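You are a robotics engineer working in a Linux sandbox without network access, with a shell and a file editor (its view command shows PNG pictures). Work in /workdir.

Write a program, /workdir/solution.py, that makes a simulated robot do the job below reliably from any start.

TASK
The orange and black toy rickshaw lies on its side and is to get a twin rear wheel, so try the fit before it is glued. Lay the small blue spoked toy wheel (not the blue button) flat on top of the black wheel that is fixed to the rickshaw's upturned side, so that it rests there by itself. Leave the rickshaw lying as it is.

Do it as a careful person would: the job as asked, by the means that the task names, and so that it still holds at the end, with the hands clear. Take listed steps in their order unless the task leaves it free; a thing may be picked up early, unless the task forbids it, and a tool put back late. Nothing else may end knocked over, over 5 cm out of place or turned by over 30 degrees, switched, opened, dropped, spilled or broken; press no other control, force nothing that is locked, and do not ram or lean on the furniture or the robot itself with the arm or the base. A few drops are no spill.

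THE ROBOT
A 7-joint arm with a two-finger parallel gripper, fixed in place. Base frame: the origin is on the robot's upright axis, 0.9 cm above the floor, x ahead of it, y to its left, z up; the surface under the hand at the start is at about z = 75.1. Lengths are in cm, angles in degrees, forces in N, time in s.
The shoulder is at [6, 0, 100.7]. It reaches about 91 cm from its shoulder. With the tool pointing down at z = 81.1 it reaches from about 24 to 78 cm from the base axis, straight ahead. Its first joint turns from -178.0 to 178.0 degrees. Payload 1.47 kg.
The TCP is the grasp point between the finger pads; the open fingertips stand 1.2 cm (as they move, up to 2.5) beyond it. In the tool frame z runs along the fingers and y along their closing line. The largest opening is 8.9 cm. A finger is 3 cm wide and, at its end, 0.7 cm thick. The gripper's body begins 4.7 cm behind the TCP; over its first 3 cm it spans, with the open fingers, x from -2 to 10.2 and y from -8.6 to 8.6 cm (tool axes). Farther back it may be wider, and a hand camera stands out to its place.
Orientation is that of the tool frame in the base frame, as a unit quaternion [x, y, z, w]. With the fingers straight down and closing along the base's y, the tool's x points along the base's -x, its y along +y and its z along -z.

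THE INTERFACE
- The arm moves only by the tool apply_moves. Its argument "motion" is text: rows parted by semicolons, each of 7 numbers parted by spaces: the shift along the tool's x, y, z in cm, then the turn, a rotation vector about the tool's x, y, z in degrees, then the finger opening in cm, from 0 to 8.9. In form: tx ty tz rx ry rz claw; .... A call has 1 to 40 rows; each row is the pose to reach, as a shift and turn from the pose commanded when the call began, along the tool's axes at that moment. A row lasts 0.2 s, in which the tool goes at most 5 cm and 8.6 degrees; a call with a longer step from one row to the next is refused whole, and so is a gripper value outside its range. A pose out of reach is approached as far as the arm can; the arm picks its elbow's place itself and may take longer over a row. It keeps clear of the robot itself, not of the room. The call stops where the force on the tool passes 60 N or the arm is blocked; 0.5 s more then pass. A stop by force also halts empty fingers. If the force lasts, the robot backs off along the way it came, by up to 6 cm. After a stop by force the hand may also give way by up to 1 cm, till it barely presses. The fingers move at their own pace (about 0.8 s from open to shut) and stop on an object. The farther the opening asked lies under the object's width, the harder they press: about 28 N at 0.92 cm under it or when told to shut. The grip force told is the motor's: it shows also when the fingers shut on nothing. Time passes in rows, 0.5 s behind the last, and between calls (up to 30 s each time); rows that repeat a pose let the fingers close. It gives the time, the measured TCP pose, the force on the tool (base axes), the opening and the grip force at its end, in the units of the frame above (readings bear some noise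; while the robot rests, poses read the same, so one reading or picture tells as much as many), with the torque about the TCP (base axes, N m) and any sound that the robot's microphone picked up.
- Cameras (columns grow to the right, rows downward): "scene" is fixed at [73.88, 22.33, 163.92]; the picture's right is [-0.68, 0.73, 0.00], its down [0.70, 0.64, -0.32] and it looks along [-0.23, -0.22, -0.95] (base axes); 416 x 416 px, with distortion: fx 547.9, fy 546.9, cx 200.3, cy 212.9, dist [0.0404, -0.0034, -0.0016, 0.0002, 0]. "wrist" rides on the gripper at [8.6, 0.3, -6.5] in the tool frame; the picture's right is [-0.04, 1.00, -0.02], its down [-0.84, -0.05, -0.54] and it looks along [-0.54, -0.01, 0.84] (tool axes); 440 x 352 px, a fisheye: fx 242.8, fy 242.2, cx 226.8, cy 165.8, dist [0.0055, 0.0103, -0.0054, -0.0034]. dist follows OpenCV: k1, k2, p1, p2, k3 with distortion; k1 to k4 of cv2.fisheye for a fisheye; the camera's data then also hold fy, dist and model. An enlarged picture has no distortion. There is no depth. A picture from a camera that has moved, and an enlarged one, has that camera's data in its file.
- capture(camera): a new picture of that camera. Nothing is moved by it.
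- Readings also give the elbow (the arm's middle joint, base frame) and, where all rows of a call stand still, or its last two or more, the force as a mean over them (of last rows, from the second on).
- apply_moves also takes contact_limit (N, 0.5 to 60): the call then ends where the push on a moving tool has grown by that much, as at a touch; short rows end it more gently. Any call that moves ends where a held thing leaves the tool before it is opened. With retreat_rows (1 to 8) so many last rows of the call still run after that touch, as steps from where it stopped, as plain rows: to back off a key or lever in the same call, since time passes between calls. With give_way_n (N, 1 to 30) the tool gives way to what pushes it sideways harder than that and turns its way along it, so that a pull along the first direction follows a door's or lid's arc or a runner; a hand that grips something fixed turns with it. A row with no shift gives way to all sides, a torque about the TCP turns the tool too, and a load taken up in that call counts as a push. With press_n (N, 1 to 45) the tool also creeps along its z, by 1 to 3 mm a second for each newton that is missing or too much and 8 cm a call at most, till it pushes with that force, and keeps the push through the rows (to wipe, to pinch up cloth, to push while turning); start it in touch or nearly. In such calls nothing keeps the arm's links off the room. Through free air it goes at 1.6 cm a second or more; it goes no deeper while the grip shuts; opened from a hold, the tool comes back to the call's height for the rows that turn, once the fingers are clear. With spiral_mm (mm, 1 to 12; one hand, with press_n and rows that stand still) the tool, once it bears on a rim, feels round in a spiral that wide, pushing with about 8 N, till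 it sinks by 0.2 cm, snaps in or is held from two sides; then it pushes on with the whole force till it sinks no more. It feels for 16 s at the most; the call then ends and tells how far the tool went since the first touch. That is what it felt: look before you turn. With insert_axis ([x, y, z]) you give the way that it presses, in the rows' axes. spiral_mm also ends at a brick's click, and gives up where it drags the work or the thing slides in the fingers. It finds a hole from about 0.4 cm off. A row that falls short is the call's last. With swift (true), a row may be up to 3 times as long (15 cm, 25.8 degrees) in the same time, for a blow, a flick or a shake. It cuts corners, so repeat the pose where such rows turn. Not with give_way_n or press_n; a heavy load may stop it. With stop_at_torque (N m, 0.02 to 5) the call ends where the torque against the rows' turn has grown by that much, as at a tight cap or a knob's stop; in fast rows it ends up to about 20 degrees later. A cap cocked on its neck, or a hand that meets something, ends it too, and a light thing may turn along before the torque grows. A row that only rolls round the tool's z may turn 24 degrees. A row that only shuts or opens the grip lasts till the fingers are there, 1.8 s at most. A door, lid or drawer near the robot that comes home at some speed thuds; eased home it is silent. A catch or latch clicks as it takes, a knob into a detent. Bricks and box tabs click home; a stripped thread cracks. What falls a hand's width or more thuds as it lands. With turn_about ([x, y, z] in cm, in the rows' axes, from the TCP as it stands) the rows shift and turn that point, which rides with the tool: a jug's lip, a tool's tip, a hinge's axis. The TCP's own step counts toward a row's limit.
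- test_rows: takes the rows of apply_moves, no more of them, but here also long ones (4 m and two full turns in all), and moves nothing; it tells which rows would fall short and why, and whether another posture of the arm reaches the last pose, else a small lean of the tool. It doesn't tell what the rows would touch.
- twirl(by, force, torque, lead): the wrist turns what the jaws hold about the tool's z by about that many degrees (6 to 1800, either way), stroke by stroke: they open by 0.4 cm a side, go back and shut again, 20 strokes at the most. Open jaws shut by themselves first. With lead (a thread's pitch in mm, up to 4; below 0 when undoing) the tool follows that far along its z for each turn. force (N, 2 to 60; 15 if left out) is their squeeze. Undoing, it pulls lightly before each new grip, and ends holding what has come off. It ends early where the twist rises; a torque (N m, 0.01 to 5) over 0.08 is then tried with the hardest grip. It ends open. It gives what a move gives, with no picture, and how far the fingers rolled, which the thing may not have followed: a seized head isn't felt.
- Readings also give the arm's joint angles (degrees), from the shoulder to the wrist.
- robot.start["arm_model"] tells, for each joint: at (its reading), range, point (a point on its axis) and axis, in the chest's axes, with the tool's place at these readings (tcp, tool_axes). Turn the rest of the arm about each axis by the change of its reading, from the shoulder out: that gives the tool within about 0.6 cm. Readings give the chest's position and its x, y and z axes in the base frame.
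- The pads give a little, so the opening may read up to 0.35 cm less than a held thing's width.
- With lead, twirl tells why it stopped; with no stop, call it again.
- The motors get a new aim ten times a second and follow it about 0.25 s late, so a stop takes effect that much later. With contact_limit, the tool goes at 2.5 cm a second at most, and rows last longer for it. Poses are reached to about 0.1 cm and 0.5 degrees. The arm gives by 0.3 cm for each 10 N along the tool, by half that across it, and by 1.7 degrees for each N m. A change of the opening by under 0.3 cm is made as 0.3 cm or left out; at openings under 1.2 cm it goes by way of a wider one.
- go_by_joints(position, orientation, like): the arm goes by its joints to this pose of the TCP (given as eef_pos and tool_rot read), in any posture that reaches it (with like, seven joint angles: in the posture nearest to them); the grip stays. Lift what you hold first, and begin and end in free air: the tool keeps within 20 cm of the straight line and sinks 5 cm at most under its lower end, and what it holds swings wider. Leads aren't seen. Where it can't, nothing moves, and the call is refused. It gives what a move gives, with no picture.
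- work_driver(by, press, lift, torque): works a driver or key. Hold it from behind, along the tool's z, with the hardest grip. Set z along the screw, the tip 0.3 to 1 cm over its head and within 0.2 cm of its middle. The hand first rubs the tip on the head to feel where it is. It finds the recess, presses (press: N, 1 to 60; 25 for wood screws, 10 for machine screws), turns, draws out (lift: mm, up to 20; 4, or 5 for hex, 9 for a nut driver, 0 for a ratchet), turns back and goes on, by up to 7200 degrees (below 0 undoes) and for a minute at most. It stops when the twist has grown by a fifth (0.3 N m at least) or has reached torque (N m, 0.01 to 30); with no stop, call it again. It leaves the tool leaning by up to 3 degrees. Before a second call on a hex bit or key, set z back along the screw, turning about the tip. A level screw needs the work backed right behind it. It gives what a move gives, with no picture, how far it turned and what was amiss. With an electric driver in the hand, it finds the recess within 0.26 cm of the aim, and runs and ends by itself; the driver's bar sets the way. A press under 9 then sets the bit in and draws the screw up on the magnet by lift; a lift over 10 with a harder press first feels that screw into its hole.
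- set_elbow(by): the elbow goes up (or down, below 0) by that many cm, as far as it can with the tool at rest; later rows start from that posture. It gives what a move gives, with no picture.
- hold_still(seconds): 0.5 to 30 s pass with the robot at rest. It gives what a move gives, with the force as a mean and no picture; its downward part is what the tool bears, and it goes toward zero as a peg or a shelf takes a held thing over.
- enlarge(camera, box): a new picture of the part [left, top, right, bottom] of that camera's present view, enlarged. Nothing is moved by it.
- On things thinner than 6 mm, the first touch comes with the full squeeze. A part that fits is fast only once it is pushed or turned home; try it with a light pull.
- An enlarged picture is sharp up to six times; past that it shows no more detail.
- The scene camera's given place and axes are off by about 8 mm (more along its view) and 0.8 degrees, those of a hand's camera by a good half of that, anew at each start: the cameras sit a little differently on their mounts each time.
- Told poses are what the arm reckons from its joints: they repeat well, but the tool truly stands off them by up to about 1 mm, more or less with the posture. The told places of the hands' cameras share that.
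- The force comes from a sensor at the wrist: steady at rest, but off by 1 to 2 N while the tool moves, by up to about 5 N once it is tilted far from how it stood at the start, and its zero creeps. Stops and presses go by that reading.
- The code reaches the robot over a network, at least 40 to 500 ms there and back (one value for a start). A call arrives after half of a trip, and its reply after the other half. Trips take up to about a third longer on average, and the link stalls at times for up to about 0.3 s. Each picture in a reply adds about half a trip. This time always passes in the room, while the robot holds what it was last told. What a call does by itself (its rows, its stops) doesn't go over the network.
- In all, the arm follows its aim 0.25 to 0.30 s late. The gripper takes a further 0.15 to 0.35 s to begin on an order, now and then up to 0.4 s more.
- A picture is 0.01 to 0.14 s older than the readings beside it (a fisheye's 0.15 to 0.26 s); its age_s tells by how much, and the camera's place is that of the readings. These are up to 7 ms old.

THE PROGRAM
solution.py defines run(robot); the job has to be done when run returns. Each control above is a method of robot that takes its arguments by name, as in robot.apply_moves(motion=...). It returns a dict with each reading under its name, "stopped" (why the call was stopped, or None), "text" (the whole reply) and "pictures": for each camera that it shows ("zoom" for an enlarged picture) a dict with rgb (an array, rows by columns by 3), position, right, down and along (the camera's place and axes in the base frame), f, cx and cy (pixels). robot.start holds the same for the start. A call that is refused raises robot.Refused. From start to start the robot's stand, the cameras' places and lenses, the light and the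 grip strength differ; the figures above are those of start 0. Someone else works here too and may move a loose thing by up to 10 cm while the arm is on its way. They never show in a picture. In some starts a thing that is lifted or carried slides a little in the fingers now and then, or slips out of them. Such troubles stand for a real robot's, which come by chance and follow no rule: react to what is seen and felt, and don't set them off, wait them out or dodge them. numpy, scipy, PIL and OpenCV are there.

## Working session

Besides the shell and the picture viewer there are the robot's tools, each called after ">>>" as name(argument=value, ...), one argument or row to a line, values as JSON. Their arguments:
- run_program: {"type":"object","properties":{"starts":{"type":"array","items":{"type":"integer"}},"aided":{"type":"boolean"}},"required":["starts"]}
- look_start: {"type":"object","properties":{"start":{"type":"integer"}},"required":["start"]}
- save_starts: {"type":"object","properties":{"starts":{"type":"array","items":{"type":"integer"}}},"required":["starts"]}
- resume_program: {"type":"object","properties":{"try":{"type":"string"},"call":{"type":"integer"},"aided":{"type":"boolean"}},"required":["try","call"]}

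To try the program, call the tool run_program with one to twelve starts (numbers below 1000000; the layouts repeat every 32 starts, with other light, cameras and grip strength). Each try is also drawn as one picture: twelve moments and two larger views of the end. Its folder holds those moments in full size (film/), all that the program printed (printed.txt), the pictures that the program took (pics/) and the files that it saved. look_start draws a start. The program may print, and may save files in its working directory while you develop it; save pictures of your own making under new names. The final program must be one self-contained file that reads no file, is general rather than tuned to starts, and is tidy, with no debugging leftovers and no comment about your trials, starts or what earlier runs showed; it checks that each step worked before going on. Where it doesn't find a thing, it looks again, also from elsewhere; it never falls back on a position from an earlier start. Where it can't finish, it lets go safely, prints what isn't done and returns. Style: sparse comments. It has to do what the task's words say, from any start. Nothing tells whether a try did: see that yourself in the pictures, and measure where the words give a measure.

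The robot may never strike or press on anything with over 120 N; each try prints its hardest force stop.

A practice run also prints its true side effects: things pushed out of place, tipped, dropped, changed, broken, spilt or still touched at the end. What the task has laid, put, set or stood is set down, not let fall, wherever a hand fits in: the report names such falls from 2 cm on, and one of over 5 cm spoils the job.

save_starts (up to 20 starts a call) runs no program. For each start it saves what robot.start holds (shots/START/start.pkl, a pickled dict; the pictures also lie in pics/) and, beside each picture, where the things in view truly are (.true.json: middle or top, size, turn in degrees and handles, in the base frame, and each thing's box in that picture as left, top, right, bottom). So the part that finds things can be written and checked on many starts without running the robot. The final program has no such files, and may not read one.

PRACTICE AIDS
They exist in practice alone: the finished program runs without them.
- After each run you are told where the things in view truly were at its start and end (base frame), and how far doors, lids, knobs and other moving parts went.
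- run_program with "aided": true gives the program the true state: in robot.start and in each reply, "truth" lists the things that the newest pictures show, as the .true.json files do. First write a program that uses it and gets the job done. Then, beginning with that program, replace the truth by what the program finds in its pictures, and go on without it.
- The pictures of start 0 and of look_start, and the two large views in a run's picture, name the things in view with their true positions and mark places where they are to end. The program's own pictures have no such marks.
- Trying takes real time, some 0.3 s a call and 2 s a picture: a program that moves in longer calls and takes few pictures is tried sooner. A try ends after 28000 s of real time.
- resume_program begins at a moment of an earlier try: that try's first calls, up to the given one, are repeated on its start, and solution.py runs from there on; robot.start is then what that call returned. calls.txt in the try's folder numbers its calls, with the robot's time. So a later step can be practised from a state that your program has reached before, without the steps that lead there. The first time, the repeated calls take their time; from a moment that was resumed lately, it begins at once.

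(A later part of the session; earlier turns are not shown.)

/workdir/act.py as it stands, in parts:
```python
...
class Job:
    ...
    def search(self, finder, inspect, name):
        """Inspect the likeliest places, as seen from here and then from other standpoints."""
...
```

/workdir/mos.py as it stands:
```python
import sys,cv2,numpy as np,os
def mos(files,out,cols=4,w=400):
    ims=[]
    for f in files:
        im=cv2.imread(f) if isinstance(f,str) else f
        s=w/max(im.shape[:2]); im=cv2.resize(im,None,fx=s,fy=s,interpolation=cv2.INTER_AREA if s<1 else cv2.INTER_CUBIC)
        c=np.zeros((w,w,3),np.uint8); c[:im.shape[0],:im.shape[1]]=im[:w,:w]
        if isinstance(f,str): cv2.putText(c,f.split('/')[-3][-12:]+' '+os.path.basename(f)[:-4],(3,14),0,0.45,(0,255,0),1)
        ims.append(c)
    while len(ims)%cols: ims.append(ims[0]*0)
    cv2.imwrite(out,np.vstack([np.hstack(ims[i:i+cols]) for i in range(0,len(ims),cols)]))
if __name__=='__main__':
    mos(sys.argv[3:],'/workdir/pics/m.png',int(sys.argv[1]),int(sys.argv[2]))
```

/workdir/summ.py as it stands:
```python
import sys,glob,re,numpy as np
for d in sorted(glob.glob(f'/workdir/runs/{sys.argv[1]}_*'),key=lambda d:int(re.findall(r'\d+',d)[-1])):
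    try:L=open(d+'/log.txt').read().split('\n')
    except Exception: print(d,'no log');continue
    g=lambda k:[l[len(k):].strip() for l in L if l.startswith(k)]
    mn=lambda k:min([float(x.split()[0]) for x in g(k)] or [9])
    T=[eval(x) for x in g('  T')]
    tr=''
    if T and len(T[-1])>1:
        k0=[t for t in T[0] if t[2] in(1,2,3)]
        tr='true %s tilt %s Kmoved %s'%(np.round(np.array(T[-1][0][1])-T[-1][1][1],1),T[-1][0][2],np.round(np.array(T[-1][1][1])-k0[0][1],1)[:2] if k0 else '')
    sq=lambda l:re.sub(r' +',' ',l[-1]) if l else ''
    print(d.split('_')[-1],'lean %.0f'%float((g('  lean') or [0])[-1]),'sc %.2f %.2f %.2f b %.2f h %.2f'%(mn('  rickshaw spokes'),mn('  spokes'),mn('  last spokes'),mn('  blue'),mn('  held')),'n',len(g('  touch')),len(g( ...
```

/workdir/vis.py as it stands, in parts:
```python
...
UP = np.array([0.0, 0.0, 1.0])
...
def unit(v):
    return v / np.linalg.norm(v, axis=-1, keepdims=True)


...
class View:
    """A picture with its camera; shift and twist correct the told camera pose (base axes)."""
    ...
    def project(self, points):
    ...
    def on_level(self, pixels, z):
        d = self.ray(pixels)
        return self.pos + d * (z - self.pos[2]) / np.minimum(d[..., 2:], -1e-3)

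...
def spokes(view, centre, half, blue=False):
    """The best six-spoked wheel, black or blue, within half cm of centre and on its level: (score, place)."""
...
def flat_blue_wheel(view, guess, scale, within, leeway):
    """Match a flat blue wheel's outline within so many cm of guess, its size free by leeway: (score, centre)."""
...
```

>>> run_program(
  starts=[12,13,14,15,16,17,18,19],
  aided=true,
)

```text
start 12: the program ran to its end; ended at 148 s after 89 calls; force stops 0; side effects: none; picture: runs/013_start12/film.png
truly, at the start (base frame, cm): toy wheel middle [44.8, 9.9, 76.0], turned -89.0 degrees; toy wheel middle [75.0, 7.9, 80.5], turned -79.0 degrees; glue gun middle [60.8, -18.5, 77.9], turned 8.0 degrees; rear axle middle [55.2, -39.7, 76.9], turned to 0.0 degrees (shut 0.0, open 360.0); glue gun trigger middle [59.3, -20.2, 77.8], slid to -0.0 (shut 0.0, open 1.4); toy truck middle [56.0, -43.1, 78.2], turned -77.0 degrees; glue gun cord middle [54.6, -46.3, 76.4]; front axle middle [56.7, -46.3, 76.9], turned to 0.0 degrees (shut 0.0, open 360.0); glue gun stand middle [67.1, -20.3, 78.7], turned to 0.0 degrees (shut 0.0, open 80.0); clay saucer middle [69.3, -22.4, 76.4], turned -89.0 degrees; yellow paint jar middle [66.8, -14.5, 77.6], turned -149.0 degrees; red paint jar middle [67.6, -11.3, 77.6], turned -117.0 degrees; blue paint jar middle [70.1, -13.9, 77.6], turned -159.0 degrees; ceramic tile middle [69.9, -42.3, 76.1], turned -94.0 degrees; clay pot middle [58.6, -57.0, 79.2], turned -89.0 degrees; orange paint jar middle [70.9, -10.8, 77.6], turned -124.0 degrees
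truly, at the end (base frame, cm): toy wheel middle [75.2, 7.6, 81.0], turned -86.0 degrees; toy wheel middle [75.0, 7.6, 80.5], turned -76.0 degrees; toy wheel middle [68.8, 0.3, 76.0], turned -62.0 degrees; toy wheel middle [70.0, -1.3, 76.0], turned -38.0 degrees; toy wheel middle [67.8, -1.3, 76.0], turned -88.0 degrees; toy rickshaw middle [78.2, 10.1, 78.2], turned 1.0 degrees; newspaper middle [73.8, 8.2, 75.8], its own corners [[61.4, 25.0, 78.0], [59.8, -9.0, 76.3], [87.3, -9.5, 75.7], [87.9, 25.4, 76.1]], 100% lying open; orange paint jar middle [70.9, -10.8, 77.6], turned -124.0 degrees; red paint jar middle [67.6, -11.3, 77.6], turned -117.0 degrees; yellow paint jar cap middle [75.0, -10.3, 76.4], turned -93.0 degrees; green paint jar middle [73.1, -13.1, 77.6], turned -151.0 degrees; blue paint jar middle [70.1, -13.9, 77.6], turned -159.0 degrees; orange paint jar cap middle [77.4, -12.0, 76.3], turned -89.0 degrees; yellow paint jar middle [66.8, -14.5, 77.6], turned -149.0 degrees; blue paint jar cap middle [80.5, -13.1, 76.3], turned -89.0 degrees; green paint jar cap middle [77.9, -15.0, 76.3], turned -89.0 degrees
truly, parts that move: rear axle turns from 0 (shut) to 360 (open) degrees: 0 at the start, 0 to 0 on the way, 0 at the end; glue gun trigger slides from 0 (shut) to 14 (open) mm: -0 at the start, -0 to -0 on the way, -0 at the end; front axle turns from 0 (shut) to 360 (open) degrees: 0 at the start, 0 to 0 on the way, 0 at the end; glue gun stand turns from 0 (shut) to 80 (open) degrees: 0 at the start, 0 to 0 on the way, 0 at the end
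Inject drop at 32.8
Trying again: the wheel has left the fingers.
  result [ 0.21 -0.06 -0.02] alike 1.00
Done: the blue wheel rests on the rickshaw's black wheel.

start 13: the program ran to its end; ended at 125 s after 101 calls; force stops 0; side effects: none; picture: runs/013_start13/film.png
truly, at the start (base frame, cm): toy wheel middle [46.6, 5.4, 76.5], turned -92.0 degrees; toy wheel middle [76.7, 1.8, 81.0], turned -82.0 degrees; glue gun middle [61.1, -23.8, 78.4], turned 5.0 degrees; glue gun trigger middle [59.5, -25.4, 78.3], slid to -0.0 (shut 0.0, open 1.4); rear axle middle [54.4, -44.6, 77.4], turned to 0.0 degrees (shut 0.0, open 360.0); toy truck middle [55.0, -48.1, 78.7], turned -80.0 degrees; glue gun stand middle [67.4, -25.9, 79.2], turned to 0.0 degrees (shut 0.0, open 80.0); glue gun cord middle [53.4, -50.8, 76.9]; front axle middle [55.6, -51.3, 77.4], turned to 0.0 degrees (shut 0.0, open 360.0); yellow paint jar middle [67.4, -20.1, 78.1], turned -152.0 degrees; clay saucer middle [69.5, -28.1, 76.9], turned -92.0 degrees; red paint jar middle [68.3, -17.0, 78.1], turned -120.0 degrees; blue paint jar middle [70.6, -19.7, 78.1], turned -162.0 degrees; orange paint jar middle [71.7, -16.6, 78.1], turned -127.0 degrees; ceramic tile middle [69.0, -48.0, 76.6], turned -97.0 degrees; green paint jar middle [73.7, -19.1, 78.1], turned -154.0 degrees
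truly, at the end (base frame, cm): toy wheel middle [76.9, 1.8, 81.5], turned -98.0 degrees; toy wheel middle [76.7, 1.9, 81.0], turned -82.0 degrees; toy wheel middle [69.9, -4.8, 76.5], turned -67.0 degrees; toy wheel middle [70.9, -6.5, 76.5], turned -42.0 degrees; toy rickshaw middle [80.1, 4.1, 78.7], turned -5.0 degrees; toy wheel middle [68.6, -6.3, 76.5], turned -92.0 degrees; newspaper middle [75.6, 2.6, 76.3], its own corners [[64.8, 20.4, 78.5], [60.0, -13.2, 76.8], [87.3, -16.3, 76.2], [91.3, 18.3, 76.6]], 100% lying open; orange paint jar middle [71.7, -16.6, 78.1], turned -127.0 degrees; red paint jar middle [68.3, -17.0, 78.1], turned -120.0 degrees; yellow paint jar cap middle [75.6, -16.3, 76.9], turned -93.0 degrees; green paint jar middle [73.7, -19.1, 78.1], turned -154.0 degrees; blue paint jar middle [70.6, -19.7, 78.1], turned -162.0 degrees; orange paint jar cap middle [78.1, -18.1, 76.9], turned -92.0 degrees; yellow paint jar middle [67.4, -20.1, 78.1], turned -152.0 degrees; blue paint jar cap middle [81.2, -19.4, 76.9], turned -92.0 degrees; green paint jar cap middle [78.4, -21.2, 76.9], turned -92.0 degrees
truly, parts that move: glue gun trigger slides from 0 (shut) to 14 (open) mm: -0 at the start, -0 to -0 on the way, -0 at the end; rear axle turns from 0 (shut) to 360 (open) degrees: 0 at the start, 0 to 0 on the way, 0 at the end; glue gun stand turns from 0 (shut) to 80 (open) degrees: 0 at the start, 0 to 0 on the way, 0 at the end; front axle turns from 0 (shut) to 360 (open) degrees: 0 at the start, 0 to 0 on the way, 0 at the end
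Trying again: the wheel has left the fingers.
Inject drop at 29.1
Trying again: the wheel has left the fingers.
  result [0.14 0.   0.12] alike 1.00
Done: the blue wheel rests on the rickshaw's black wheel.

start 14: the program ran to its end; ended at 196 s after 160 calls; force stops 0; side effects: none; picture: runs/013_start14/film.png
truly, at the start (base frame, cm): toy wheel middle [46.9, 8.7, 76.1], turned -91.0 degrees; toy wheel middle [77.1, 5.8, 80.6], turned -81.0 degrees; glue gun trigger middle [60.6, -21.8, 77.9], slid to -0.0 (shut 0.0, open 1.4); glue gun middle [62.1, -20.2, 78.1], turned 6.0 degrees; red paint jar middle [69.1, -13.2, 77.8], turned -119.0 degrees; yellow paint jar middle [68.3, -16.3, 77.8], turned -151.0 degrees; toy wheel middle [69.2, -2.5, 76.2], turned -91.0 degrees; glue gun stand middle [68.4, -22.2, 78.9], turned to 0.0 degrees (shut 0.0, open 80.0); toy wheel middle [70.4, -0.9, 76.2], turned -66.0 degrees; toy wheel middle [71.5, -2.6, 76.2], turned -41.0 degrees; blue paint jar middle [71.5, -15.8, 77.8], turned -161.0 degrees; orange paint jar middle [72.5, -12.7, 77.8], turned -126.0 degrees
truly, at the end (base frame, cm): toy wheel middle [77.1, 6.0, 81.2], turned -74.0 degrees; toy wheel middle [77.2, 6.0, 80.6], turned -83.0 degrees; toy wheel middle [70.2, -0.5, 76.2], turned -67.0 degrees; toy wheel middle [71.3, -2.3, 76.2], turned -42.0 degrees; toy rickshaw middle [80.6, 8.2, 78.4], turned -6.0 degrees; toy wheel middle [69.0, -2.0, 76.2], turned -92.0 degrees; newspaper middle [76.1, 6.7, 75.9], its own corners [[65.4, 24.7, 78.2], [60.4, -8.9, 76.5], [87.6, -12.3, 75.9], [91.9, 22.3, 76.3]], 100% lying open; orange paint jar middle [72.5, -12.7, 77.8], turned -126.0 degrees; red paint jar middle [69.1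, -13.2, 77.8], turned -119.0 degrees; yellow paint jar cap middle [76.2, -12.3, 76.5], turned -81.0 degrees; green paint jar middle [74.6, -15.1, 77.8], turned -153.0 degrees; blue paint jar middle [71.5, -15.8, 77.8], turned -161.0 degrees; orange paint jar cap middle [78.9, -14.1, 76.5], turned -91.0 degrees; yellow paint jar middle [68.3, -16.3, 77.8], turned -151.0 degrees; blue paint jar cap middle [82.0, -15.3, 76.5], turned -91.0 degrees; green paint jar cap middle [79.3, -17.1, 76.5], turned -91.0 degrees
truly, parts that move: glue gun trigger slides from 0 (shut) to 14 (open) mm: -0 at the start, -0 to -0 on the way, -0 at the end; glue gun stand turns from 0 (shut) to 80 (open) degrees: 0 at the start, 0 to 0 on the way, 0 at the end; steel box lid turns from 0 (shut) to 105 (open) degrees: -0 at the start, -0 to -0 on the way, -0 at the end
Inject drop at 31.2
Trying again: the wheel has left the fingers.
Trying again: the blue wheel is no longer where it was seen.
Trying again: the blue wheel is no longer where it was seen.
Trying again: the blue wheel is no longer where it was seen.
Trying again: the blue wheel is no longer where it was seen.
  result [-0.    0.07  0.16] alike 1.00
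Done: the blue wheel rests on the rickshaw's black wheel.

start 15: the program ran to its end; ended at 137 s after 91 calls; force stops 0; side effects: none; picture: runs/013_start15/film.png
truly, at the start (base frame, cm): toy wheel middle [46.8, 6.1, 75.6], turned -86.0 degrees; toy wheel middle [77.1, 5.9, 80.1], turned -76.0 degrees; sponge middle [46.6, 42.0, 76.9]; wooden plaque middle [60.3, 40.1, 75.9], turned -81.0 degrees; sanding block middle [43.0, 60.0, 76.8], turned -120.0 degrees; mixing cup middle [76.4, 41.1, 76.9], turned -54.0 degrees; newspaper middle [76.0, 6.5, 75.4], its own corners [[63.2, 23.0, 77.6], [62.2, -10.9, 75.9], [89.7, -11.0, 75.3], [89.7, 23.9, 75.7]], 100% lying open
truly, at the end (base frame, cm): toy wheel middle [77.4, 5.9, 80.6], turned 30.0 degrees; toy wheel middle [77.2, 5.8, 80.1], turned -73.0 degrees; toy wheel middle [71.3, -1.7, 75.6], turned -60.0 degrees; toy wheel middle [72.6, -3.3, 75.6], turned -35.0 degrees; toy rickshaw middle [80.2, 8.5, 77.8], turned 4.0 degrees; newspaper middle [76.0, 6.4, 75.4], its own corners [[62.9, 22.7, 77.6], [62.7, -11.3, 75.9], [90.1, -10.7, 75.3], [89.4, 24.1, 75.7]], 100% lying open; orange paint jar middle [74.2, -13.0, 77.2], turned -121.0 degrees; red paint jar middle [70.8, -13.7, 77.2], turned -114.0 degrees; yellow paint jar cap middle [78.2, -12.2, 75.9], turned -92.0 degrees; green paint jar middle [76.5, -15.2, 77.2], turned -148.0 degrees; blue paint jar middle [73.5, -16.1, 77.2], turned -156.0 degrees; orange paint jar cap middle [80.7, -13.8, 75.9], turned -86.0 degrees; yellow paint jar middle [70.3, -16.9, 77.2], turned -146.0 degrees; blue paint jar cap middle [83.9, -14.7, 75.9], turned -86.0 degrees; green paint jar cap middle [81.4, -16.8, 75.9], turned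 -86.0 degrees; red paint jar cap middle [78.5, -18.9, 75.9], turned -86.0 degrees
truly, parts that move: glue gun trigger slides from 0 (shut) to 14 (open) mm: -0 at the start, -0 to -0 on the way, -0 at the end; glue gun stand turns from 0 (shut) to 80 (open) degrees: 0 at the start, 0 to 0 on the way, 0 at the end
Inject drop at 36.1
Trying again: the wheel has left the fingers.
  result [ 0.24  0.08 -0.09] alike 1.00
Done: the blue wheel rests on the rickshaw's black wheel.

start 16: the program ran to its end; ended at 139 s after 90 calls; force stops 0; side effects: none; picture: runs/013_start16/film.png
truly, at the start (base frame, cm): toy wheel middle [44.4, 8.3, 76.9], turned -89.0 degrees; toy wheel middle [74.6, 6.6, 81.4], turned -79.0 degrees; toy wheel middle [67.1, -2.1, 76.9], turned -89.0 degrees; toy wheel middle [68.2, -0.4, 76.9], turned -64.0 degrees; toy wheel middle [69.3, -2.1, 76.9], turned -39.0 degrees; newspaper middle [73.5, 7.2, 76.7], its own corners [[61.6, 24.4, 78.9], [58.9, -9.5, 77.2], [86.3, -10.9, 76.6], [88.1, 23.9, 77.0]], 100% lying open; toy rickshaw middle [77.9, 9.0, 79.1], turned -1.0 degrees; red paint jar middle [67.4, -12.7, 78.5], turned -117.0 degrees; sponge middle [45.4, 41.8, 78.2]; yellow paint jar middle [66.7, -15.9, 78.5], turned -149.0 degrees; glue gun trigger middle [59.2, -21.6, 78.7], slid to -0.0 (shut 0.0, open 1.4); blue paint jar middle [69.9, -15.3, 78.5], turned -159.0 degrees; glue gun middle [60.7, -20.0, 78.8], turned 9.0 degrees; glue gun stand middle [67.1, -21.7, 79.6], turned to 0.0 degrees (shut 0.0, open 80.0); wooden plaque middle [63.2, 45.3, 77.2], turned -103.0 degrees
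truly, at the end (base frame, cm): toy wheel middle [74.8, 6.7, 81.9], turned -103.0 degrees; toy wheel middle [74.6, 6.5, 81.4], turned -79.0 degrees; toy wheel middle [68.2, -0.4, 76.9], turned -64.0 degrees; toy rickshaw middle [77.9, 9.0, 79.1], turned -1.0 degrees; toy wheel middle [69.4, -2.2, 76.9], turned -39.0 degrees; toy wheel middle [67.1, -2.0, 76.9], turned -89.0 degrees; newspaper middle [73.5, 7.3, 76.7], its own corners [[61.8, 24.5, 78.9], [58.9, -9.3, 77.2], [86.3, -11.0, 76.6], [88.3, 23.9, 77.0]], 100% lying open; orange paint jar middle [70.7, -12.2, 78.5], turned -124.0 degrees; red paint jar middle [67.4, -12.7, 78.5], turned -117.0 degrees; yellow paint jar cap middle [74.6, -11.6, 77.3], turned -88.0 degrees; green paint jar middle [72.9, -14.5, 78.5], turned -151.0 degrees; blue paint jar middle [69.9, -15.3, 78.5], turned -159.0 degrees; orange paint jar cap middle [77.2, -13.2, 77.2], turned -89.0 degrees; yellow paint jar middle [66.7, -15.9, 78.5], turned -149.0 degrees; blue paint jar cap middle [80.4, -14.3, 77.2], turned -89.0 degrees; green paint jar cap middle [77.8, -16.3, 77.2], turned -89.0 degrees
truly, parts that move: glue gun trigger slides from 0 (shut) to 14 (open) mm: -0 at the start, -0 to -0 on the way, -0 at the end; glue gun stand turns from 0 (shut) to 80 (open) degrees: 0 at the start, 0 to 0 on the way, 0 at the end
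Inject drop at 30.2
Trying again: the wheel has left the fingers.
  result [ 0.1   0.   -0.12] alike 0.99
Done: the blue wheel rests on the rickshaw's black wheel.

start 17: the program ran to its end; ended at 106 s after 83 calls; force stops 0; side effects: none; picture: runs/013_start17/film.png
truly, at the start (base frame, cm): toy wheel middle [50.3, 8.1, 75.3], turned -97.0 degrees; toy wheel middle [80.0, 2.3, 79.8], turned -87.0 degrees; sponge middle [56.8, 40.4, 76.7]; wooden plaque middle [69.7, 40.6, 75.6], turned -115.0 degrees; mixing cup middle [82.1, 36.9, 76.7], turned -125.0 degrees
truly, at the end (base frame, cm): toy wheel middle [80.1, 2.4, 80.3], turned -101.0 degrees; toy wheel middle [80.0, 2.4, 79.8], turned -89.0 degrees; toy rickshaw middle [83.6, 4.2, 77.5], turned -12.0 degrees; toy wheel middle [72.4, -3.2, 75.3], turned -74.0 degrees; toy wheel middle [73.2, -5.1, 75.3], turned -49.0 degrees; toy wheel middle [71.0, -4.6, 75.3], turned -99.0 degrees; newspaper middle [79.1, 3.3, 75.1], its own corners [[70.5, 22.4, 77.3], [61.6, -10.4, 75.7], [88.3, -16.9, 75.0], [96.5, 17.0, 75.4]], 100% lying open; orange paint jar middle [73.5, -15.7, 76.9], turned -132.0 degrees; red paint jar middle [70.2, -15.8, 76.9], turned -125.0 degrees; yellow paint jar cap middle [77.1, -15.6, 75.7], turned -85.0 degrees; green paint jar middle [75.4, -18.3, 76.9], turned -159.0 degrees; blue paint jar middle [72.3, -18.7, 76.9], turned -167.0 degrees; orange paint jar cap middle [79.8, -17.7, 75.7], turned -97.0 degrees; yellow paint jar middle [69.0, -18.9, 76.9], turned -157.0 degrees; blue paint jar cap middle [82.8, -19.2, 75.7], turned -97.0 degrees; green paint jar cap middle [80.0, -20.8, 75.7], turned -97.0 degrees
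truly, parts that move: glue gun trigger slides from 0 (shut) to 14 (open) mm: -0 at the start, -0 to -0 on the way, -0 at the end; glue gun stand turns from 0 (shut) to 80 (open) degrees: 0 at the start, 0 to 0 on the way, 0 at the end
Inject drop at 28.9
Trying again: the wheel has left the fingers.
  result [ 0.1  -0.07 -0.05] alike 1.00
Done: the blue wheel rests on the rickshaw's black wheel.

start 18: the program ran to its end; ended at 180 s after 140 calls; force stops 0; side effects: none; picture: runs/013_start18/film.png
truly, at the start (base frame, cm): toy wheel middle [46.0, 0.7, 75.9], turned -94.0 degrees; toy wheel middle [75.9, -3.8, 80.4], turned -84.0 degrees; glue gun trigger middle [58.0, -30.5, 77.7], slid to -0.0 (shut 0.0, open 1.4); glue gun middle [59.6, -29.0, 77.9], turned 3.0 degrees; yellow paint jar middle [66.0, -25.4, 77.5], turned -154.0 degrees; red paint jar middle [67.0, -22.3, 77.5], turned -122.0 degrees; glue gun stand middle [65.8, -31.3, 78.6], turned to 0.0 degrees (shut 0.0, open 80.0); blue paint jar middle [69.2, -25.1, 77.5], turned -164.0 degrees; toy wheel middle [67.6, -11.7, 75.9], turned -94.0 degrees; orange paint jar middle [70.3, -22.1, 77.5], turned -129.0 degrees; toy wheel middle [68.9, -10.2, 75.9], turned -69.0 degrees; toy wheel middle [69.9, -12.0, 75.9], turned -44.0 degrees; green paint jar middle [72.3, -24.6, 77.5], turned -156.0 degrees; clay saucer middle [67.8, -33.5, 76.3], turned -94.0 degrees; yellow paint jar cap middle [74.3, -21.9, 76.3], turned -94.0 degrees; red paint jar cap middle [73.9, -28.5, 76.3], turned -94.0 degrees
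truly, at the end (base frame, cm): toy wheel middle [75.9, -3.6, 80.9], turned -104.0 degrees; toy wheel middle [75.9, -3.6, 80.4], turned -84.0 degrees; toy wheel middle [68.8, -9.9, 75.9], turned -69.0 degrees; toy wheel middle [69.7, -11.7, 75.9], turned -44.0 degrees; toy rickshaw middle [79.4, -1.6, 78.2], turned -8.0 degrees; toy wheel middle [67.5, -11.4, 75.9], turned -94.0 degrees; newspaper middle [74.9, -2.9, 75.7], its own corners [[65.1, 15.6, 77.9], [58.5, -17.7, 76.3], [85.5, -22.4, 75.7], [91.4, 12.0, 76.1]], 100% lying open; orange paint jar middle [70.3, -22.1, 77.5], turned -129.0 degrees; red paint jar middle [67.0, -22.3, 77.5], turned -122.0 degrees; yellow paint jar cap middle [74.1, -21.8, 76.3], turned -91.0 degrees; green paint jar middle [72.3, -24.6, 77.5], turned -156.0 degrees; blue paint jar middle [69.2, -25.1, 77.5], turned -164.0 degrees; orange paint jar cap middle [76.7, -23.8, 76.3], turned -94.0 degrees; yellow paint jar middle [66.0, -25.4, 77.5], turned -154.0 degrees; blue paint jar cap middle [79.7, -25.1, 76.3], turned -94.0 degrees; green paint jar cap middle [77.0, -26.8, 76.3], turned -94.0 degrees
truly, parts that move: glue gun trigger slides from 0 (shut) to 14 (open) mm: -0 at the start, -0 to -0 on the way, -0 at the end; glue gun stand turns from 0 (shut) to 80 (open) degrees: 0 at the start, 0 to 0 on the way, 0 at the end
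Trying again: the blue wheel is no longer where it was seen.
Trying again: the blue wheel is no longer where it was seen.
Trying again: the blue wheel is no longer where it was seen.
Trying again: the blue wheel is no longer where it was seen.
Trying again: the blue wheel is no longer where it was seen.
Inject drop at 31.3
Trying again: the wheel has left the fingers.
  result [ 0.    0.08 -0.08] alike 1.00
Done: the blue wheel rests on the rickshaw's black wheel.

start 19: the program ran to its end; ended at 75 s after 56 calls; force stops 0; side effects: none; picture: runs/013_start19/film.png
truly, at the start (base frame, cm): toy wheel middle [48.3, 3.4, 76.2], turned -97.0 degrees; toy wheel middle [77.9, -2.5, 80.7], turned -87.0 degrees; glue gun trigger middle [58.7, -28.3, 78.0], slid to -0.0 (shut 0.0, open 1.4); glue gun middle [60.4, -26.9, 78.1], turned 1.0 degrees; glue gun stand middle [66.5, -29.5, 78.9], turned to 0.0 degrees (shut 0.0, open 80.0); yellow paint jar middle [66.9, -23.6, 77.8], turned -157.0 degrees; red paint jar middle [68.1, -20.6, 77.8], turned -125.0 degrees; blue paint jar middle [70.2, -23.5, 77.8], turned -167.0 degrees; orange paint jar middle [71.5, -20.5, 77.8], turned -132.0 degrees; clay saucer middle [68.4, -31.8, 76.6], turned -97.0 degrees; toy wheel middle [69.2, -10.0, 76.2], turned -97.0 degrees; green paint jar middle [73.3, -23.1, 77.8], turned -159.0 degrees; rear axle middle [52.1, -47.1, 77.1], turned to 0.0 degrees (shut 0.0, open 360.0); toy wheel middle [70.6, -8.6, 76.2], turned -72.0 degrees; toy wheel middle [71.5, -10.4, 76.2], turned -47.0 degrees; red paint jar cap middle [74.7, -27.2, 76.5], turned -97.0 degrees
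truly, at the end (base frame, cm): toy wheel middle [77.6, -2.5, 81.2], turned -101.0 degrees; toy wheel middle [77.9, -2.5, 80.7], turned -87.0 degrees; toy wheel middle [70.6, -8.6, 76.2], turned -72.0 degrees; toy wheel middle [71.5, -10.4, 76.2], turned -47.0 degrees; toy rickshaw middle [81.5, -0.6, 78.4], turned -9.0 degrees; toy wheel middle [69.2, -10.0, 76.2], turned -97.0 degrees; newspaper middle [76.9, -1.7, 76.0], its own corners [[67.5, 16.9, 78.2], [60.1, -16.3, 76.5], [87.1, -21.5, 75.9], [93.7, 12.7, 76.3]], 100% lying open; orange paint jar middle [71.5, -20.5, 77.8], turned -132.0 degrees; red paint jar middle [68.1, -20.6, 77.8], turned -125.0 degrees; yellow paint jar cap middle [75.4, -20.5, 76.6], turned -97.0 degrees; green paint jar middle [73.3, -23.1, 77.8], turned -159.0 degrees; blue paint jar middle [70.2, -23.5, 77.8], turned -167.0 degrees; orange paint jar cap middle [77.8, -22.5, 76.5], turned -97.0 degrees; yellow paint jar middle [66.9, -23.6, 77.8], turned -157.0 degrees; blue paint jar cap middle [80.7, -24.0, 76.5], turned -97.0 degrees; green paint jar cap middle [77.9, -25.6, 76.5], turned -97.0 degrees
truly, parts that move: glue gun trigger slides from 0 (shut) to 14 (open) mm: -0 at the start, -0 to -0 on the way, -0 at the end; glue gun stand turns from 0 (shut) to 80 (open) degrees: 0 at the start, 0 to 0 on the way, 0 at the end; rear axle turns from 0 (shut) to 360 (open) degrees: 0 at the start, 0 to 0 on the way, 0 at the end
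Inject drop at 36.2
Trying again: the wheel has left the fingers.
  result [-0.22  0.07  0.24] alike 0.99
Done: the blue wheel rests on the rickshaw's black wheel.
```

```bash
cd /workdir && cat > lg.py <<'E'
import sys,re
# lg.py RUN START FROM TO : condensed log
L=open(f'/workdir/runs/{sys.argv[1]}_start{sys.argv[2]}/log.txt').read().split('\n')
a,b=(int(sys.argv[3]),int(sys.argv[4])) if len(sys.argv)>4 else (0,len(L))
mv=len(sys.argv)>5
T=''
for i,l in enumerate(L):
    if l.startswith('  T'):
        t=eval(l[3:]); T=' | T %s %s'%(t[0][1],t[0][2]) if t else ''; continue
    if not a<=i<b: continue
    if l[:5] in('apply','go_by','hold_'):
        if mv: print(i,re.sub('stopped in.*','STOP',l).replace(',',''))
        continue
    print(i,re.sub(' +',' ',l)[:95]+T.replace(',','')); T=''
E
python3 summ.py 013; python3 lg.py 013 18 0 75; python3 lg.py 013 14 45 130
```

```text
start12 lean 4 sc 0.89 0.87 0.86 b 0.72 h 0.46 n 2 2 True off [ 0.09 -0.03 0.16] push 1.3 0.2 true [0.2 0.  0.5] tilt 2 Kmoved [ 0.  -0.3]
start13 lean 4 sc 0.66 0.86 0.86 b 0.69 h 0.51 n 3 1 True off [-0.04 -0.03 0.16] push 1.5 0.1 true [ 0.2 -0.1  0.5] tilt 2 Kmoved [0.  0.1]
start14 lean 4 sc 0.83 0.88 0.86 b 0.31 h 0.46 n 2 1 True off [0.04 0.02 0.11] push 0.7 -0.1 true [-0.1  0.   0.6] tilt 1 Kmoved [0.1 0.2]
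start15 lean 4 sc 0.77 0.88 0.86 b 0.72 h 0.49 n 2 1 True off [-0.03 -0.06 0.26] push 1.0 0.1 true [0.2 0.1 0.5] tilt 2 Kmoved [ 0.1 -0.1]
start16 lean 4 sc 0.82 0.87 0.88 b 0.67 h 0.39 n 2 2 True off [ 0.09 -0.05 0.35] push 0.8 0.0 true [0.2 0.2 0.5] tilt 0 Kmoved [ 0.  -0.1]
start17 lean 8 sc 0.81 0.87 0.88 b 0.66 h 0.40 n 2 1 True off [-0.02 0.06 0.2 ] push 1.6 0.3 true [0.1 0.  0.5] tilt 2 Kmoved [0.  0.1]
start18 lean 4 sc 0.73 0.88 0.85 b 0.35 h 0.46 n 2 1 True off [0.02 0.02 0.26] push 0.7 -0.2 true [0.  0.  0.5] tilt 1 Kmoved [0.  0.2]
start19 lean 4 sc 0.88 0.89 0.85 b 0.71 h 0.83 n 1 0   true [-0.3  0.   0.5] tilt 2 Kmoved [0. 0.]
3  rickshaw spokes 0.73 [76.57 -4.31 80.67] | T [46.0 0.7 75.9] 0
6  spokes 0.89 [76.51 -4.33 80.67] | T [46.0 0.7 75.9] 0
9  spokes 0.88 [76.49 -4.34 80.67] | T [46.0 0.7 75.9] 0
10  face [76.5 -4.34 80.97] miss 0.011
11  lean 4.0
14  inspect blue 0.88 spokes 0.88 [46.63 0.07 76.27] | T [46.0 0.7 75.9] 0
17  blue 0.91 [46.55 0.1 76.16] | T [46.0 0.7 75.9] 0
20  blue 0.87 [46.78 1.05 75.97] | T [46.0 0.7 75.9] 0
23  blue 0.39 [46.03 -0.27 76.28] | T [46.0 0.7 75.9] 0
24 Trying again: the blue wheel is no longer where it was seen.
25  lean 4.0
29  inspect blue 0.88 spokes 0.89 [46.59 0.07 76.29] | T [46.0 0.7 75.9] 0
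32  blue 0.91 [46.54 0.09 76.12] | T [46.0 0.7 75.9] 0
35  blue 0.88 [46.77 1.04 76.03] | T [46.0 0.7 75.9] 0
38  blue 0.41 [46.02 -0.24 76.24] | T [46.0 0.7 75.9] 0
39 Trying again: the blue wheel is no longer where it was seen.
40  lean 4.0
44  inspect blue 0.88 spokes 0.89 [46.61 0.07 76.28] | T [46.0 0.7 75.9] 0
47  blue 0.91 [46.55 0.07 76.16] | T [46.0 0.7 75.9] 0
50  blue 0.88 [46.81 1.05 75.99] | T [46.0 0.7 75.9] 0
53  blue 0.35 [45.77 0.09 75.49] | T [46.0 0.7 75.9] 0
54 Trying again: the blue wheel is no longer where it was seen.
55  lean 4.0
59  inspect blue 0.88 spokes 0.89 [46.59 0.07 76.27] | T [46.0 0.7 75.9] 0
62  blue 0.90 [46.56 0.11 76.2 ] | T [46.0 0.7 75.9] 0
65  blue 0.87 [46.78 1.05 76. ] | T [46.0 0.7 75.9] 0
68  blue 0.38 [46.07 -0.28 76.3 ] | T [46.0 0.7 75.9] 0
69 Trying again: the blue wheel is no longer where it was seen.
70  lean 4.0
74  inspect blue 0.88 spokes 0.89 [46.62 0.05 76.29] | T [46.0 0.7 75.9] 0
47  last spokes 0.86 [77.01 5.91 80.8 ] before [77.06 5.93 80.8 ] | T [70.5 5.5 82.4] 0
48 Inject drop at 31.2
51 Trying again: the wheel has left the fingers.
52  lean 4.0
56  inspect blue 0.92 spokes 0.85 [72.07 5.86 75.62] | T [72.1 5.8 76.2] 1
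59  Bspokes 0.89 [72.15 5.7 75.62] | T [72.1 5.8 76.2] 1
62  Bspokes 0.90 [72.05 5.94 75.62] | T [72.1 5.8 76.2] 1
63  face [72.09 5.83 76.51] miss 0.033
66  blue 0.90 [72.05 5.84 76.06] | T [72.1 5.8 76.2] 1
71  blue 0.31 [72.07 5.8 76.07] | T [72.1 5.8 76.2] 0
72 Trying again: the blue wheel is no longer where it was seen.
73  lean 4.0
77  inspect blue 0.94 spokes 0.14 [ 82.1 -15.18 79.61] | T [72.1 5.8 76.2] 0
80  inspect blue 0.91 spokes 0.90 [72.13 5.81 75.86] | T [72.1 5.8 76.2] 0
83  Bspokes 0.91 [72.14 5.79 75.86] | T [72.1 5.8 76.2] 0
86  Bspokes 0.92 [72.09 5.92 75.86] | T [72.1 5.8 76.2] 0
87  face [72.11 5.86 76.49] miss 0.016
90  blue 0.90 [72.06 5.78 76.03] | T [72.1 5.8 76.2] 0
95  blue 0.41 [72.29 5.81 76.21]
96 Trying again: the blue wheel is no longer where it was seen.
97  lean 4.0
101  inspect blue 0.92 spokes 0.90 [72.16 5.87 75.78]
104  Bspokes 0.92 [72.18 5.8 75.78]
107  Bspokes 0.92 [72.12 5.94 75.78]
108  face [72.15 5.87 76.42] miss 0.027
111  blue 0.90 [72.16 5.84 76.07]
116  blue 0.36 [71.95 5.77 75.84]
117 Trying again: the blue wheel is no longer where it was seen.
118  lean 4.0
122  inspect blue 0.94 spokes 0.12 [ 82.12 -15.2 79.64]
125  inspect blue 0.91 spokes 0.89 [72.19 5.77 75.81]
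128  Bspokes 0.91 [72.17 5.78 75.81]
```

```bash
cd /workdir && cat > zp.py <<'E'
import sys,glob,re
# zp.py RUN START PATTERN : zoom picture files whose log line after matches PATTERN
def zp(run,start,pat):
    d=f'/workdir/runs/{run}_start{start}'
    Z=sorted(glob.glob(d+'/pics/*_zoom.png'),key=lambda f:int(f.split('/')[-1].split('_')[0]))
    L=open(d+'/log.txt').read().split('\n'); k=-1; out=[]
    for i,l in enumerate(L):
        if l.startswith('  T'):
            k+=1
            if re.search(pat,' '.join(L[i+1:i+3])) and k<len(Z): out.append(Z[k])
    return out
if __name__=='__main__': print(' '.join(zp(*sys.argv[1:4])))
E
python3 mos.py 4 310 $(python3 zp.py 013 14 'no longer' | cut -d' ' -f1) $(python3 zp.py 013 14 'touch') $(python3 zp.py 013 16 'touch'| cut -d' ' -f2) $(python3 zp.py 013 17 'touch'| cut -d' ' -f2)  $(python3 zp.py 012 3 laid) $(python3 zp.py 012 6 laid) $(python3 zp.py 012 11 laid) $(python3 zp.py 012 8 laid) $(python3 zp.py 011 7 laid) $(python3 zp.py 011 0 laid) $(python3 zp.py 011 1 laid)
```

```text
(no output)
```

View /workdir/pics/m.png

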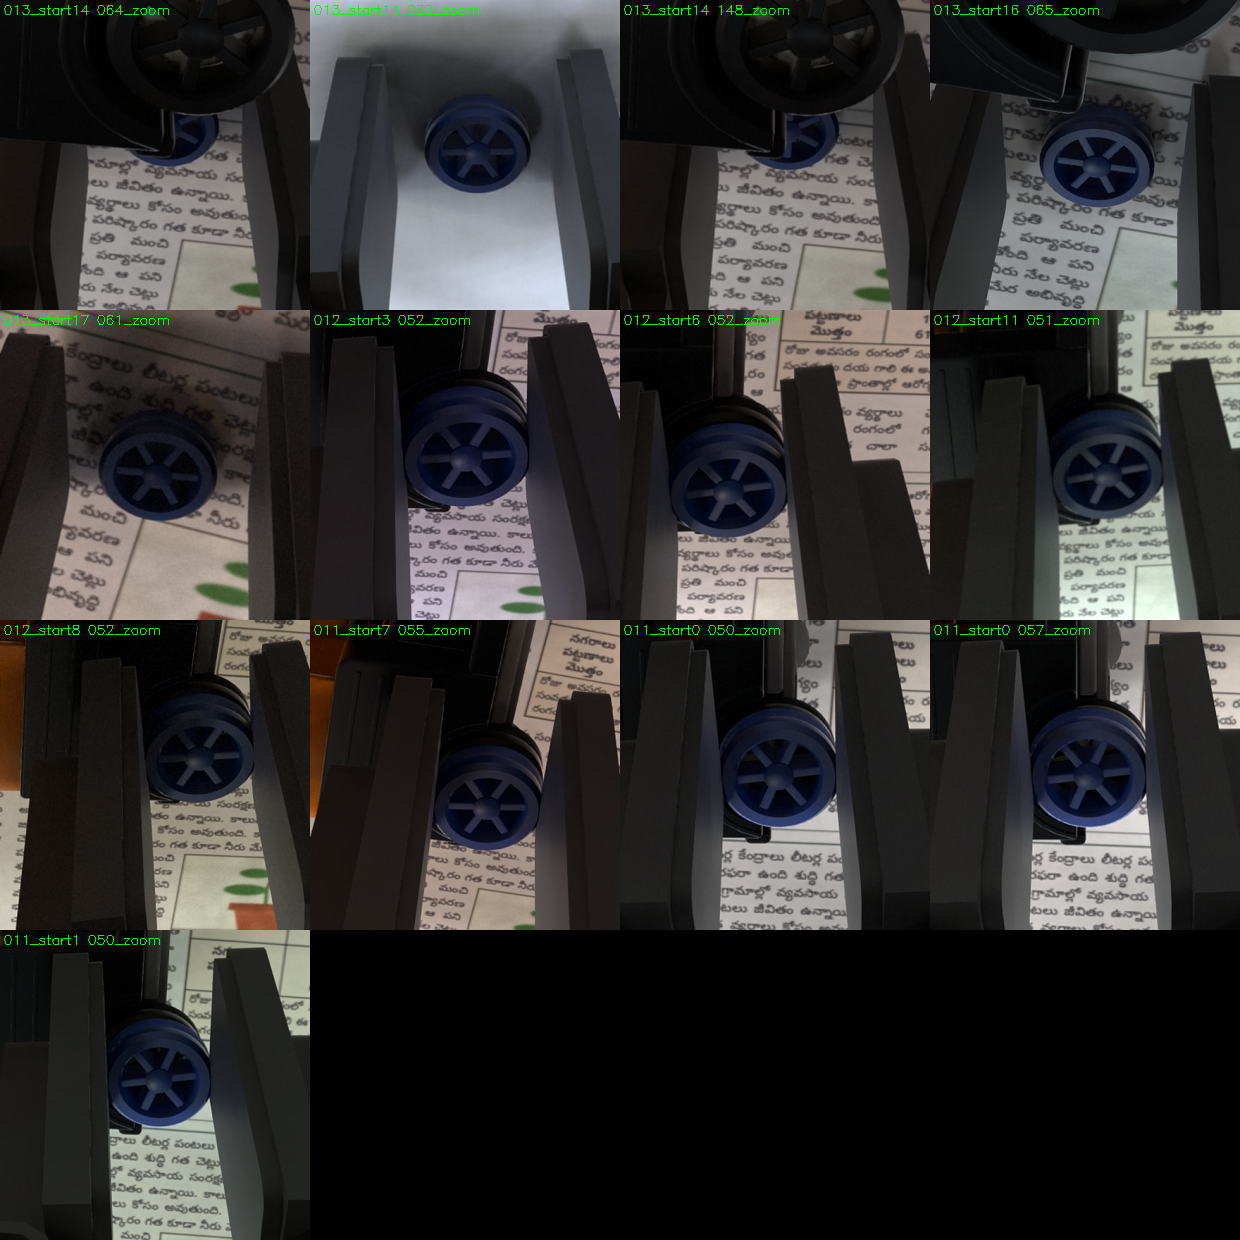

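```bash
cd /workdir && sed -n 1,14p t3.py; cat > t8.py <<'E'
import glob,re,json,sys,numpy as np,cv2
import vis
from vis import *
def load(f):
    j=json.load(open(f[:-4]+'.json')); j['rgb']=cv2.imread(f)[...,::-1]; return View(j)
np.set_printoptions(precision=2,suppress=True,linewidth=200)
res=[]
for d in sorted(glob.glob('runs/01[123]_*')):
    if d.endswith('012_start9'): continue
    Z=sorted(glob.glob(d+'/pics/*_zoom.png'))
    L=open(d+'/log.txt').read().split('\n'); k=-1; grp=[]; groups=[]
    nT=sum(l.startswith('  T') for l in L)
    if nT!=len(Z): continue
    for i,l in enumerate(L):
        if l[:5] in('apply','go_by'): pos=np.array(eval(re.search(r'\[[^]]*\]',l).group()))
        if l.startswith('  T'): k+=1
        if l.startswith('  seat off'): grp=[]; groups.append(grp)
        if l.startswith('  held'): grp.append((Z[k],pos))
    for grp in groups:
        if len(grp)<3: continue
        rows=[]
        for f,pos in grp:
            v=load(f); r=unit((v.pos-pos)*[1,1,0]); R=np.array([r,np.cross(UP,r)])
            g=pos-2.35*UP-0.3*r
            s0,c0=flat_blue_wheel(v,g,1.0,0.8,0.0); c0=v.on_level(v.project(c0),g[2])
            s1,c1=spokes(v,g+0.1*UP,0.8,False); s2,c2=spokes(v,g+0.1*UP,0.8,True)
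            rows.append([s0,*(R@(c0-pos)),s1,*(R@(c1-pos)),s2,*(R@(c2-pos))])
        rows=np.array(rows)
        print(d[5:],'outl',rows[1:,1]-rows[0,1],'| lum %.2f'%rows[:,3].min(),rows[:,4]-rows[0,1],'| blue %.2f'%rows[:,6].min(),(rows[:,7]-rows[0,1])[[0,-1]])
E
python3 t8.py | sed -E 's/ +/ /g'
```

```text
import pickle,json,numpy as np,glob
from vis import *
np.set_printoptions(precision=2,suppress=True,linewidth=200)
def load(f):
    p=json.load(open(f[:-4]+'.json'));p['rgb']=cv2.imread(f)[...,::-1];return View(p)
if __name__=='__main__':
  for i in range(32):
    s=pickle.load(open(f'shots/{i}/start.pkl','rb'))
    W=[np.array(t['centre']) for t in json.load(open(f'shots/{i}/pics/000_scene.true.json'))['things'] if t['name']=='toy wheel']
    B=min(W,key=lambda w:np.hypot(*w[:2]));K=max(W,key=lambda w:w[2])
    o=f'{i:2d} '
    for c in ('scene','wrist'):
        v=View(s['pictures'][c])
        ok=lambda l:sorted([a for a in l if 20<level_distance(a[1],SHOULDER)<92],key=lambda a:-a[0])[:3]
011_start0 outl [0.75 0.35 0.36 0.39 0.27 0.17 0.13] | lum 0.48 [0.07 0.05 0.03 0.12 0.09 0.08 0.09 0.1 ] | blue 0.46 [0.03 0.03]
011_start1 outl [ 0.02 0. -0. 0.01] | lum 0.54 [ 0.07 -0.11 -0.1 -0.05 -0.05] | blue 0.38 [ 0.03 -0.1 ]
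011_start3 outl [-0.23 -0.19 -0.21 -0.19] | lum 0.55 [-0.21 -0.22 -0.16 -0.19 -0.17] | blue 0.22 [ 0.57 -0.19]
011_start7 outl [0.04 0.07 0.07 0.06] | lum 0.19 [0.46 0.92 0.62 0.61 0.61] | blue 0.14 [0.44 0.18]
012_start10 outl [-0.06 -0.02 0.16 -0.21] | lum 0.67 [-0.11 -0.13 -0.09 -0.1 -0.1 ] | blue 0.47 [-0.14 -0.12]
012_start11 outl [ 0.08 0.12 -0.13 -0.12] | lum 0.73 [-0.09 -0. 0.04 0.05 0.05] | blue 0.63 [-0.1 0.03]
012_start3 outl [-0.15 -0.17 -0.19 -0.21] | lum 0.59 [-0.21 -0.14 -0.14 -0.13 -0.15] | blue 0.25 [ 0.36 -0.18]
012_start4 outl [-0.01 -0. 0.05 0.14] | lum 0.37 [ 0.11 -0.11 -0.07 -0.08 -0.04] | blue 0.28 [-0.14 -0.05]
012_start5 outl [ 0.06 -0.01 0.01 0.09 0.1 ] | lum 0.54 [-0.12 -0.03 -0.09 -0.06 -0.08 -0.05] | blue 0.46 [ 0.01 -0.07]
012_start6 outl [-0.17 -0.12 -0.02 0.01] | lum 0.52 [-0.19 -0.24 -0.19 -0.2 -0.2 ] | blue 0.33 [-0.19 -0.21]
012_start8 outl [-0.07 0.01 0.11 0.14] | lum 0.70 [-0.1 -0.15 -0.05 -0.07 -0.04] | blue 0.55 [-0.11 -0.07]
013_start12 outl [1.13 0.99 0.7 0.02 0.7 0.61 0.63 0.64] | lum 0.27 [0.55 0.97 0.39 0.4 1.1 0.35 0.35 1.11 0.35] | blue 0.27 [0.74 0.51]
013_start13 outl [ 0.01 0.01 -0.02 0. ] | lum 0.70 [0. 0.02 0.02 0.05 0.05] | blue 0.41 [-0.02 0.03]
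013_start14 outl [-0.1 -0.08 -0.1 -0.07 -0.06 -0.08] | lum 0.56 [-0.13 -0.2 -0.17 -0.2 -0.15 -0.12 -0.15] | blue 0.38 [-0.16 -0.18]
013_start15 outl [0.13 0.06 0.1 0.1 ] | lum 0.53 [-0.1 0.05 -0.01 0.04 0.04] | blue 0.34 [-0.1 0.02]
013_start16 outl [-0.28 -0.18 0.07 -0.17 -0.17 -0.17 -0.21 0.05 -0.17] | lum 0.80 [-0.18 -0.18 -0.12 -0.09 -0.13 -0.1 -0.13 -0.17 -0.12 -0.09] | blue 0.66 [-0.2 -0.11]
013_start17 outl [-0.16 -0.12 0.02 0.07 0.01 -0.21] | lum 0.48 [-0.15 -0.13 -0.07 -0.11 -0.13 -0.07 -0.08] | blue 0.35 [-0.02 -0.14]
013_start18 outl [-0.03 -0.16 -0.17 -0.17] | lum 0.34 [-0.08 -0.11 -0.04 -0.08 -0.1 ] | blue 0.35 [-0.13 -0.13]
```

```bash
cd /workdir && python3 lg.py 013 12 56 125 | cut -c1-110; python3 mos.py 5 250 $(python3 zp.py 013 12 'held|touch' | cut -d' ' -f3-9) $(python3 zp.py 011 7 held | cut -d' ' -f1-3)
```

```text
56  inspect blue 0.92 spokes 0.82 [71.83 4.15 75.93] | T [71.8 4.2 76.0] 0
59  Bspokes 0.86 [71.87 4.16 75.93] | T [71.8 4.2 76.0] 0
62  Bspokes 0.88 [71.84 4.26 75.93] | T [71.8 4.2 76.0] 0
63  face [71.86 4.21 76.46] miss 0.014
66  blue 0.91 [71.91 4.22 76.16] | T [71.8 4.2 76.0] 0
71  blue 0.82 [71.98 4.27 76.17] | T [71.8 4.2 76.0] 0
72  touch True off [-0.06 0.12 -0.1 ]
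73  seat off [-0.06 -0.12 0.1 ]
77  held 0.67 [-0.15 -0.01 2.33] level [ 0.12 -0.01 0.01] | T [71.8 4.1 77.2] 0
81  last spokes 0.86 [75.07 7.67 80.9 ] before [75.08 7.96 80.9 ] | T [68.7 7.2 82.5] 0
84  held 0.49 [-0.3 -0.06 2.27] level [-0.08 -0.06 -0.01] | T [75.2 7.7 82.3] 0
87  held 0.50 [-0.19 -0.05 2.36] level [ 0.11 -0.05 0.01] | T [75.3 7.6 81.9] 0
90  held 0.48 [-0.13 -0.04 2.33] level [ 0.13 -0.04 0.01] | T [75.2 7.7 81.9] 0
94  held 0.50 [-0.34 -0.03 2.51] level [ 0.15 -0.03 0.01] | T [75.1 7.6 81.0] 0
95  laid True off [0.07 0.02 0.38] push 0.8
98  held 0.49 [-0.16 -0.05 2.31] level [ 0.08 -0.05 0.01] | T [75.1 7.6 81.6] 0
101  held 0.46 [-0.2 -0.02 2.33] level [ 0.07 -0.02 0.01] | T [75.2 7.7 81.9] 0
105  held 0.46 [-0.52 -0.08 2.48] level [-0.05 -0.08 -0. ] | T [75.2 7.6 81.0] 0
106  laid True off [ 0.09 -0.03 0.16] push 1.3
108  unloaded 0.2
110  held 0.51 [-0.57 -0.01 2.73] level [ 0.17 -0.01 0.01] | T [75.2 7.6 81.1] 0
119  Bspokes 0.75 [75.29 7.63 81.18] | T [75.2 7.6 81.0] 2
122  Bspokes 0.73 [75.27 7.59 81.18] | T [75.2 7.6 81.0] 2
123  face [75.28 7.61 81.44] miss 0.007
124  result [ 0.21 -0.06 -0.02] alike 1.00
```

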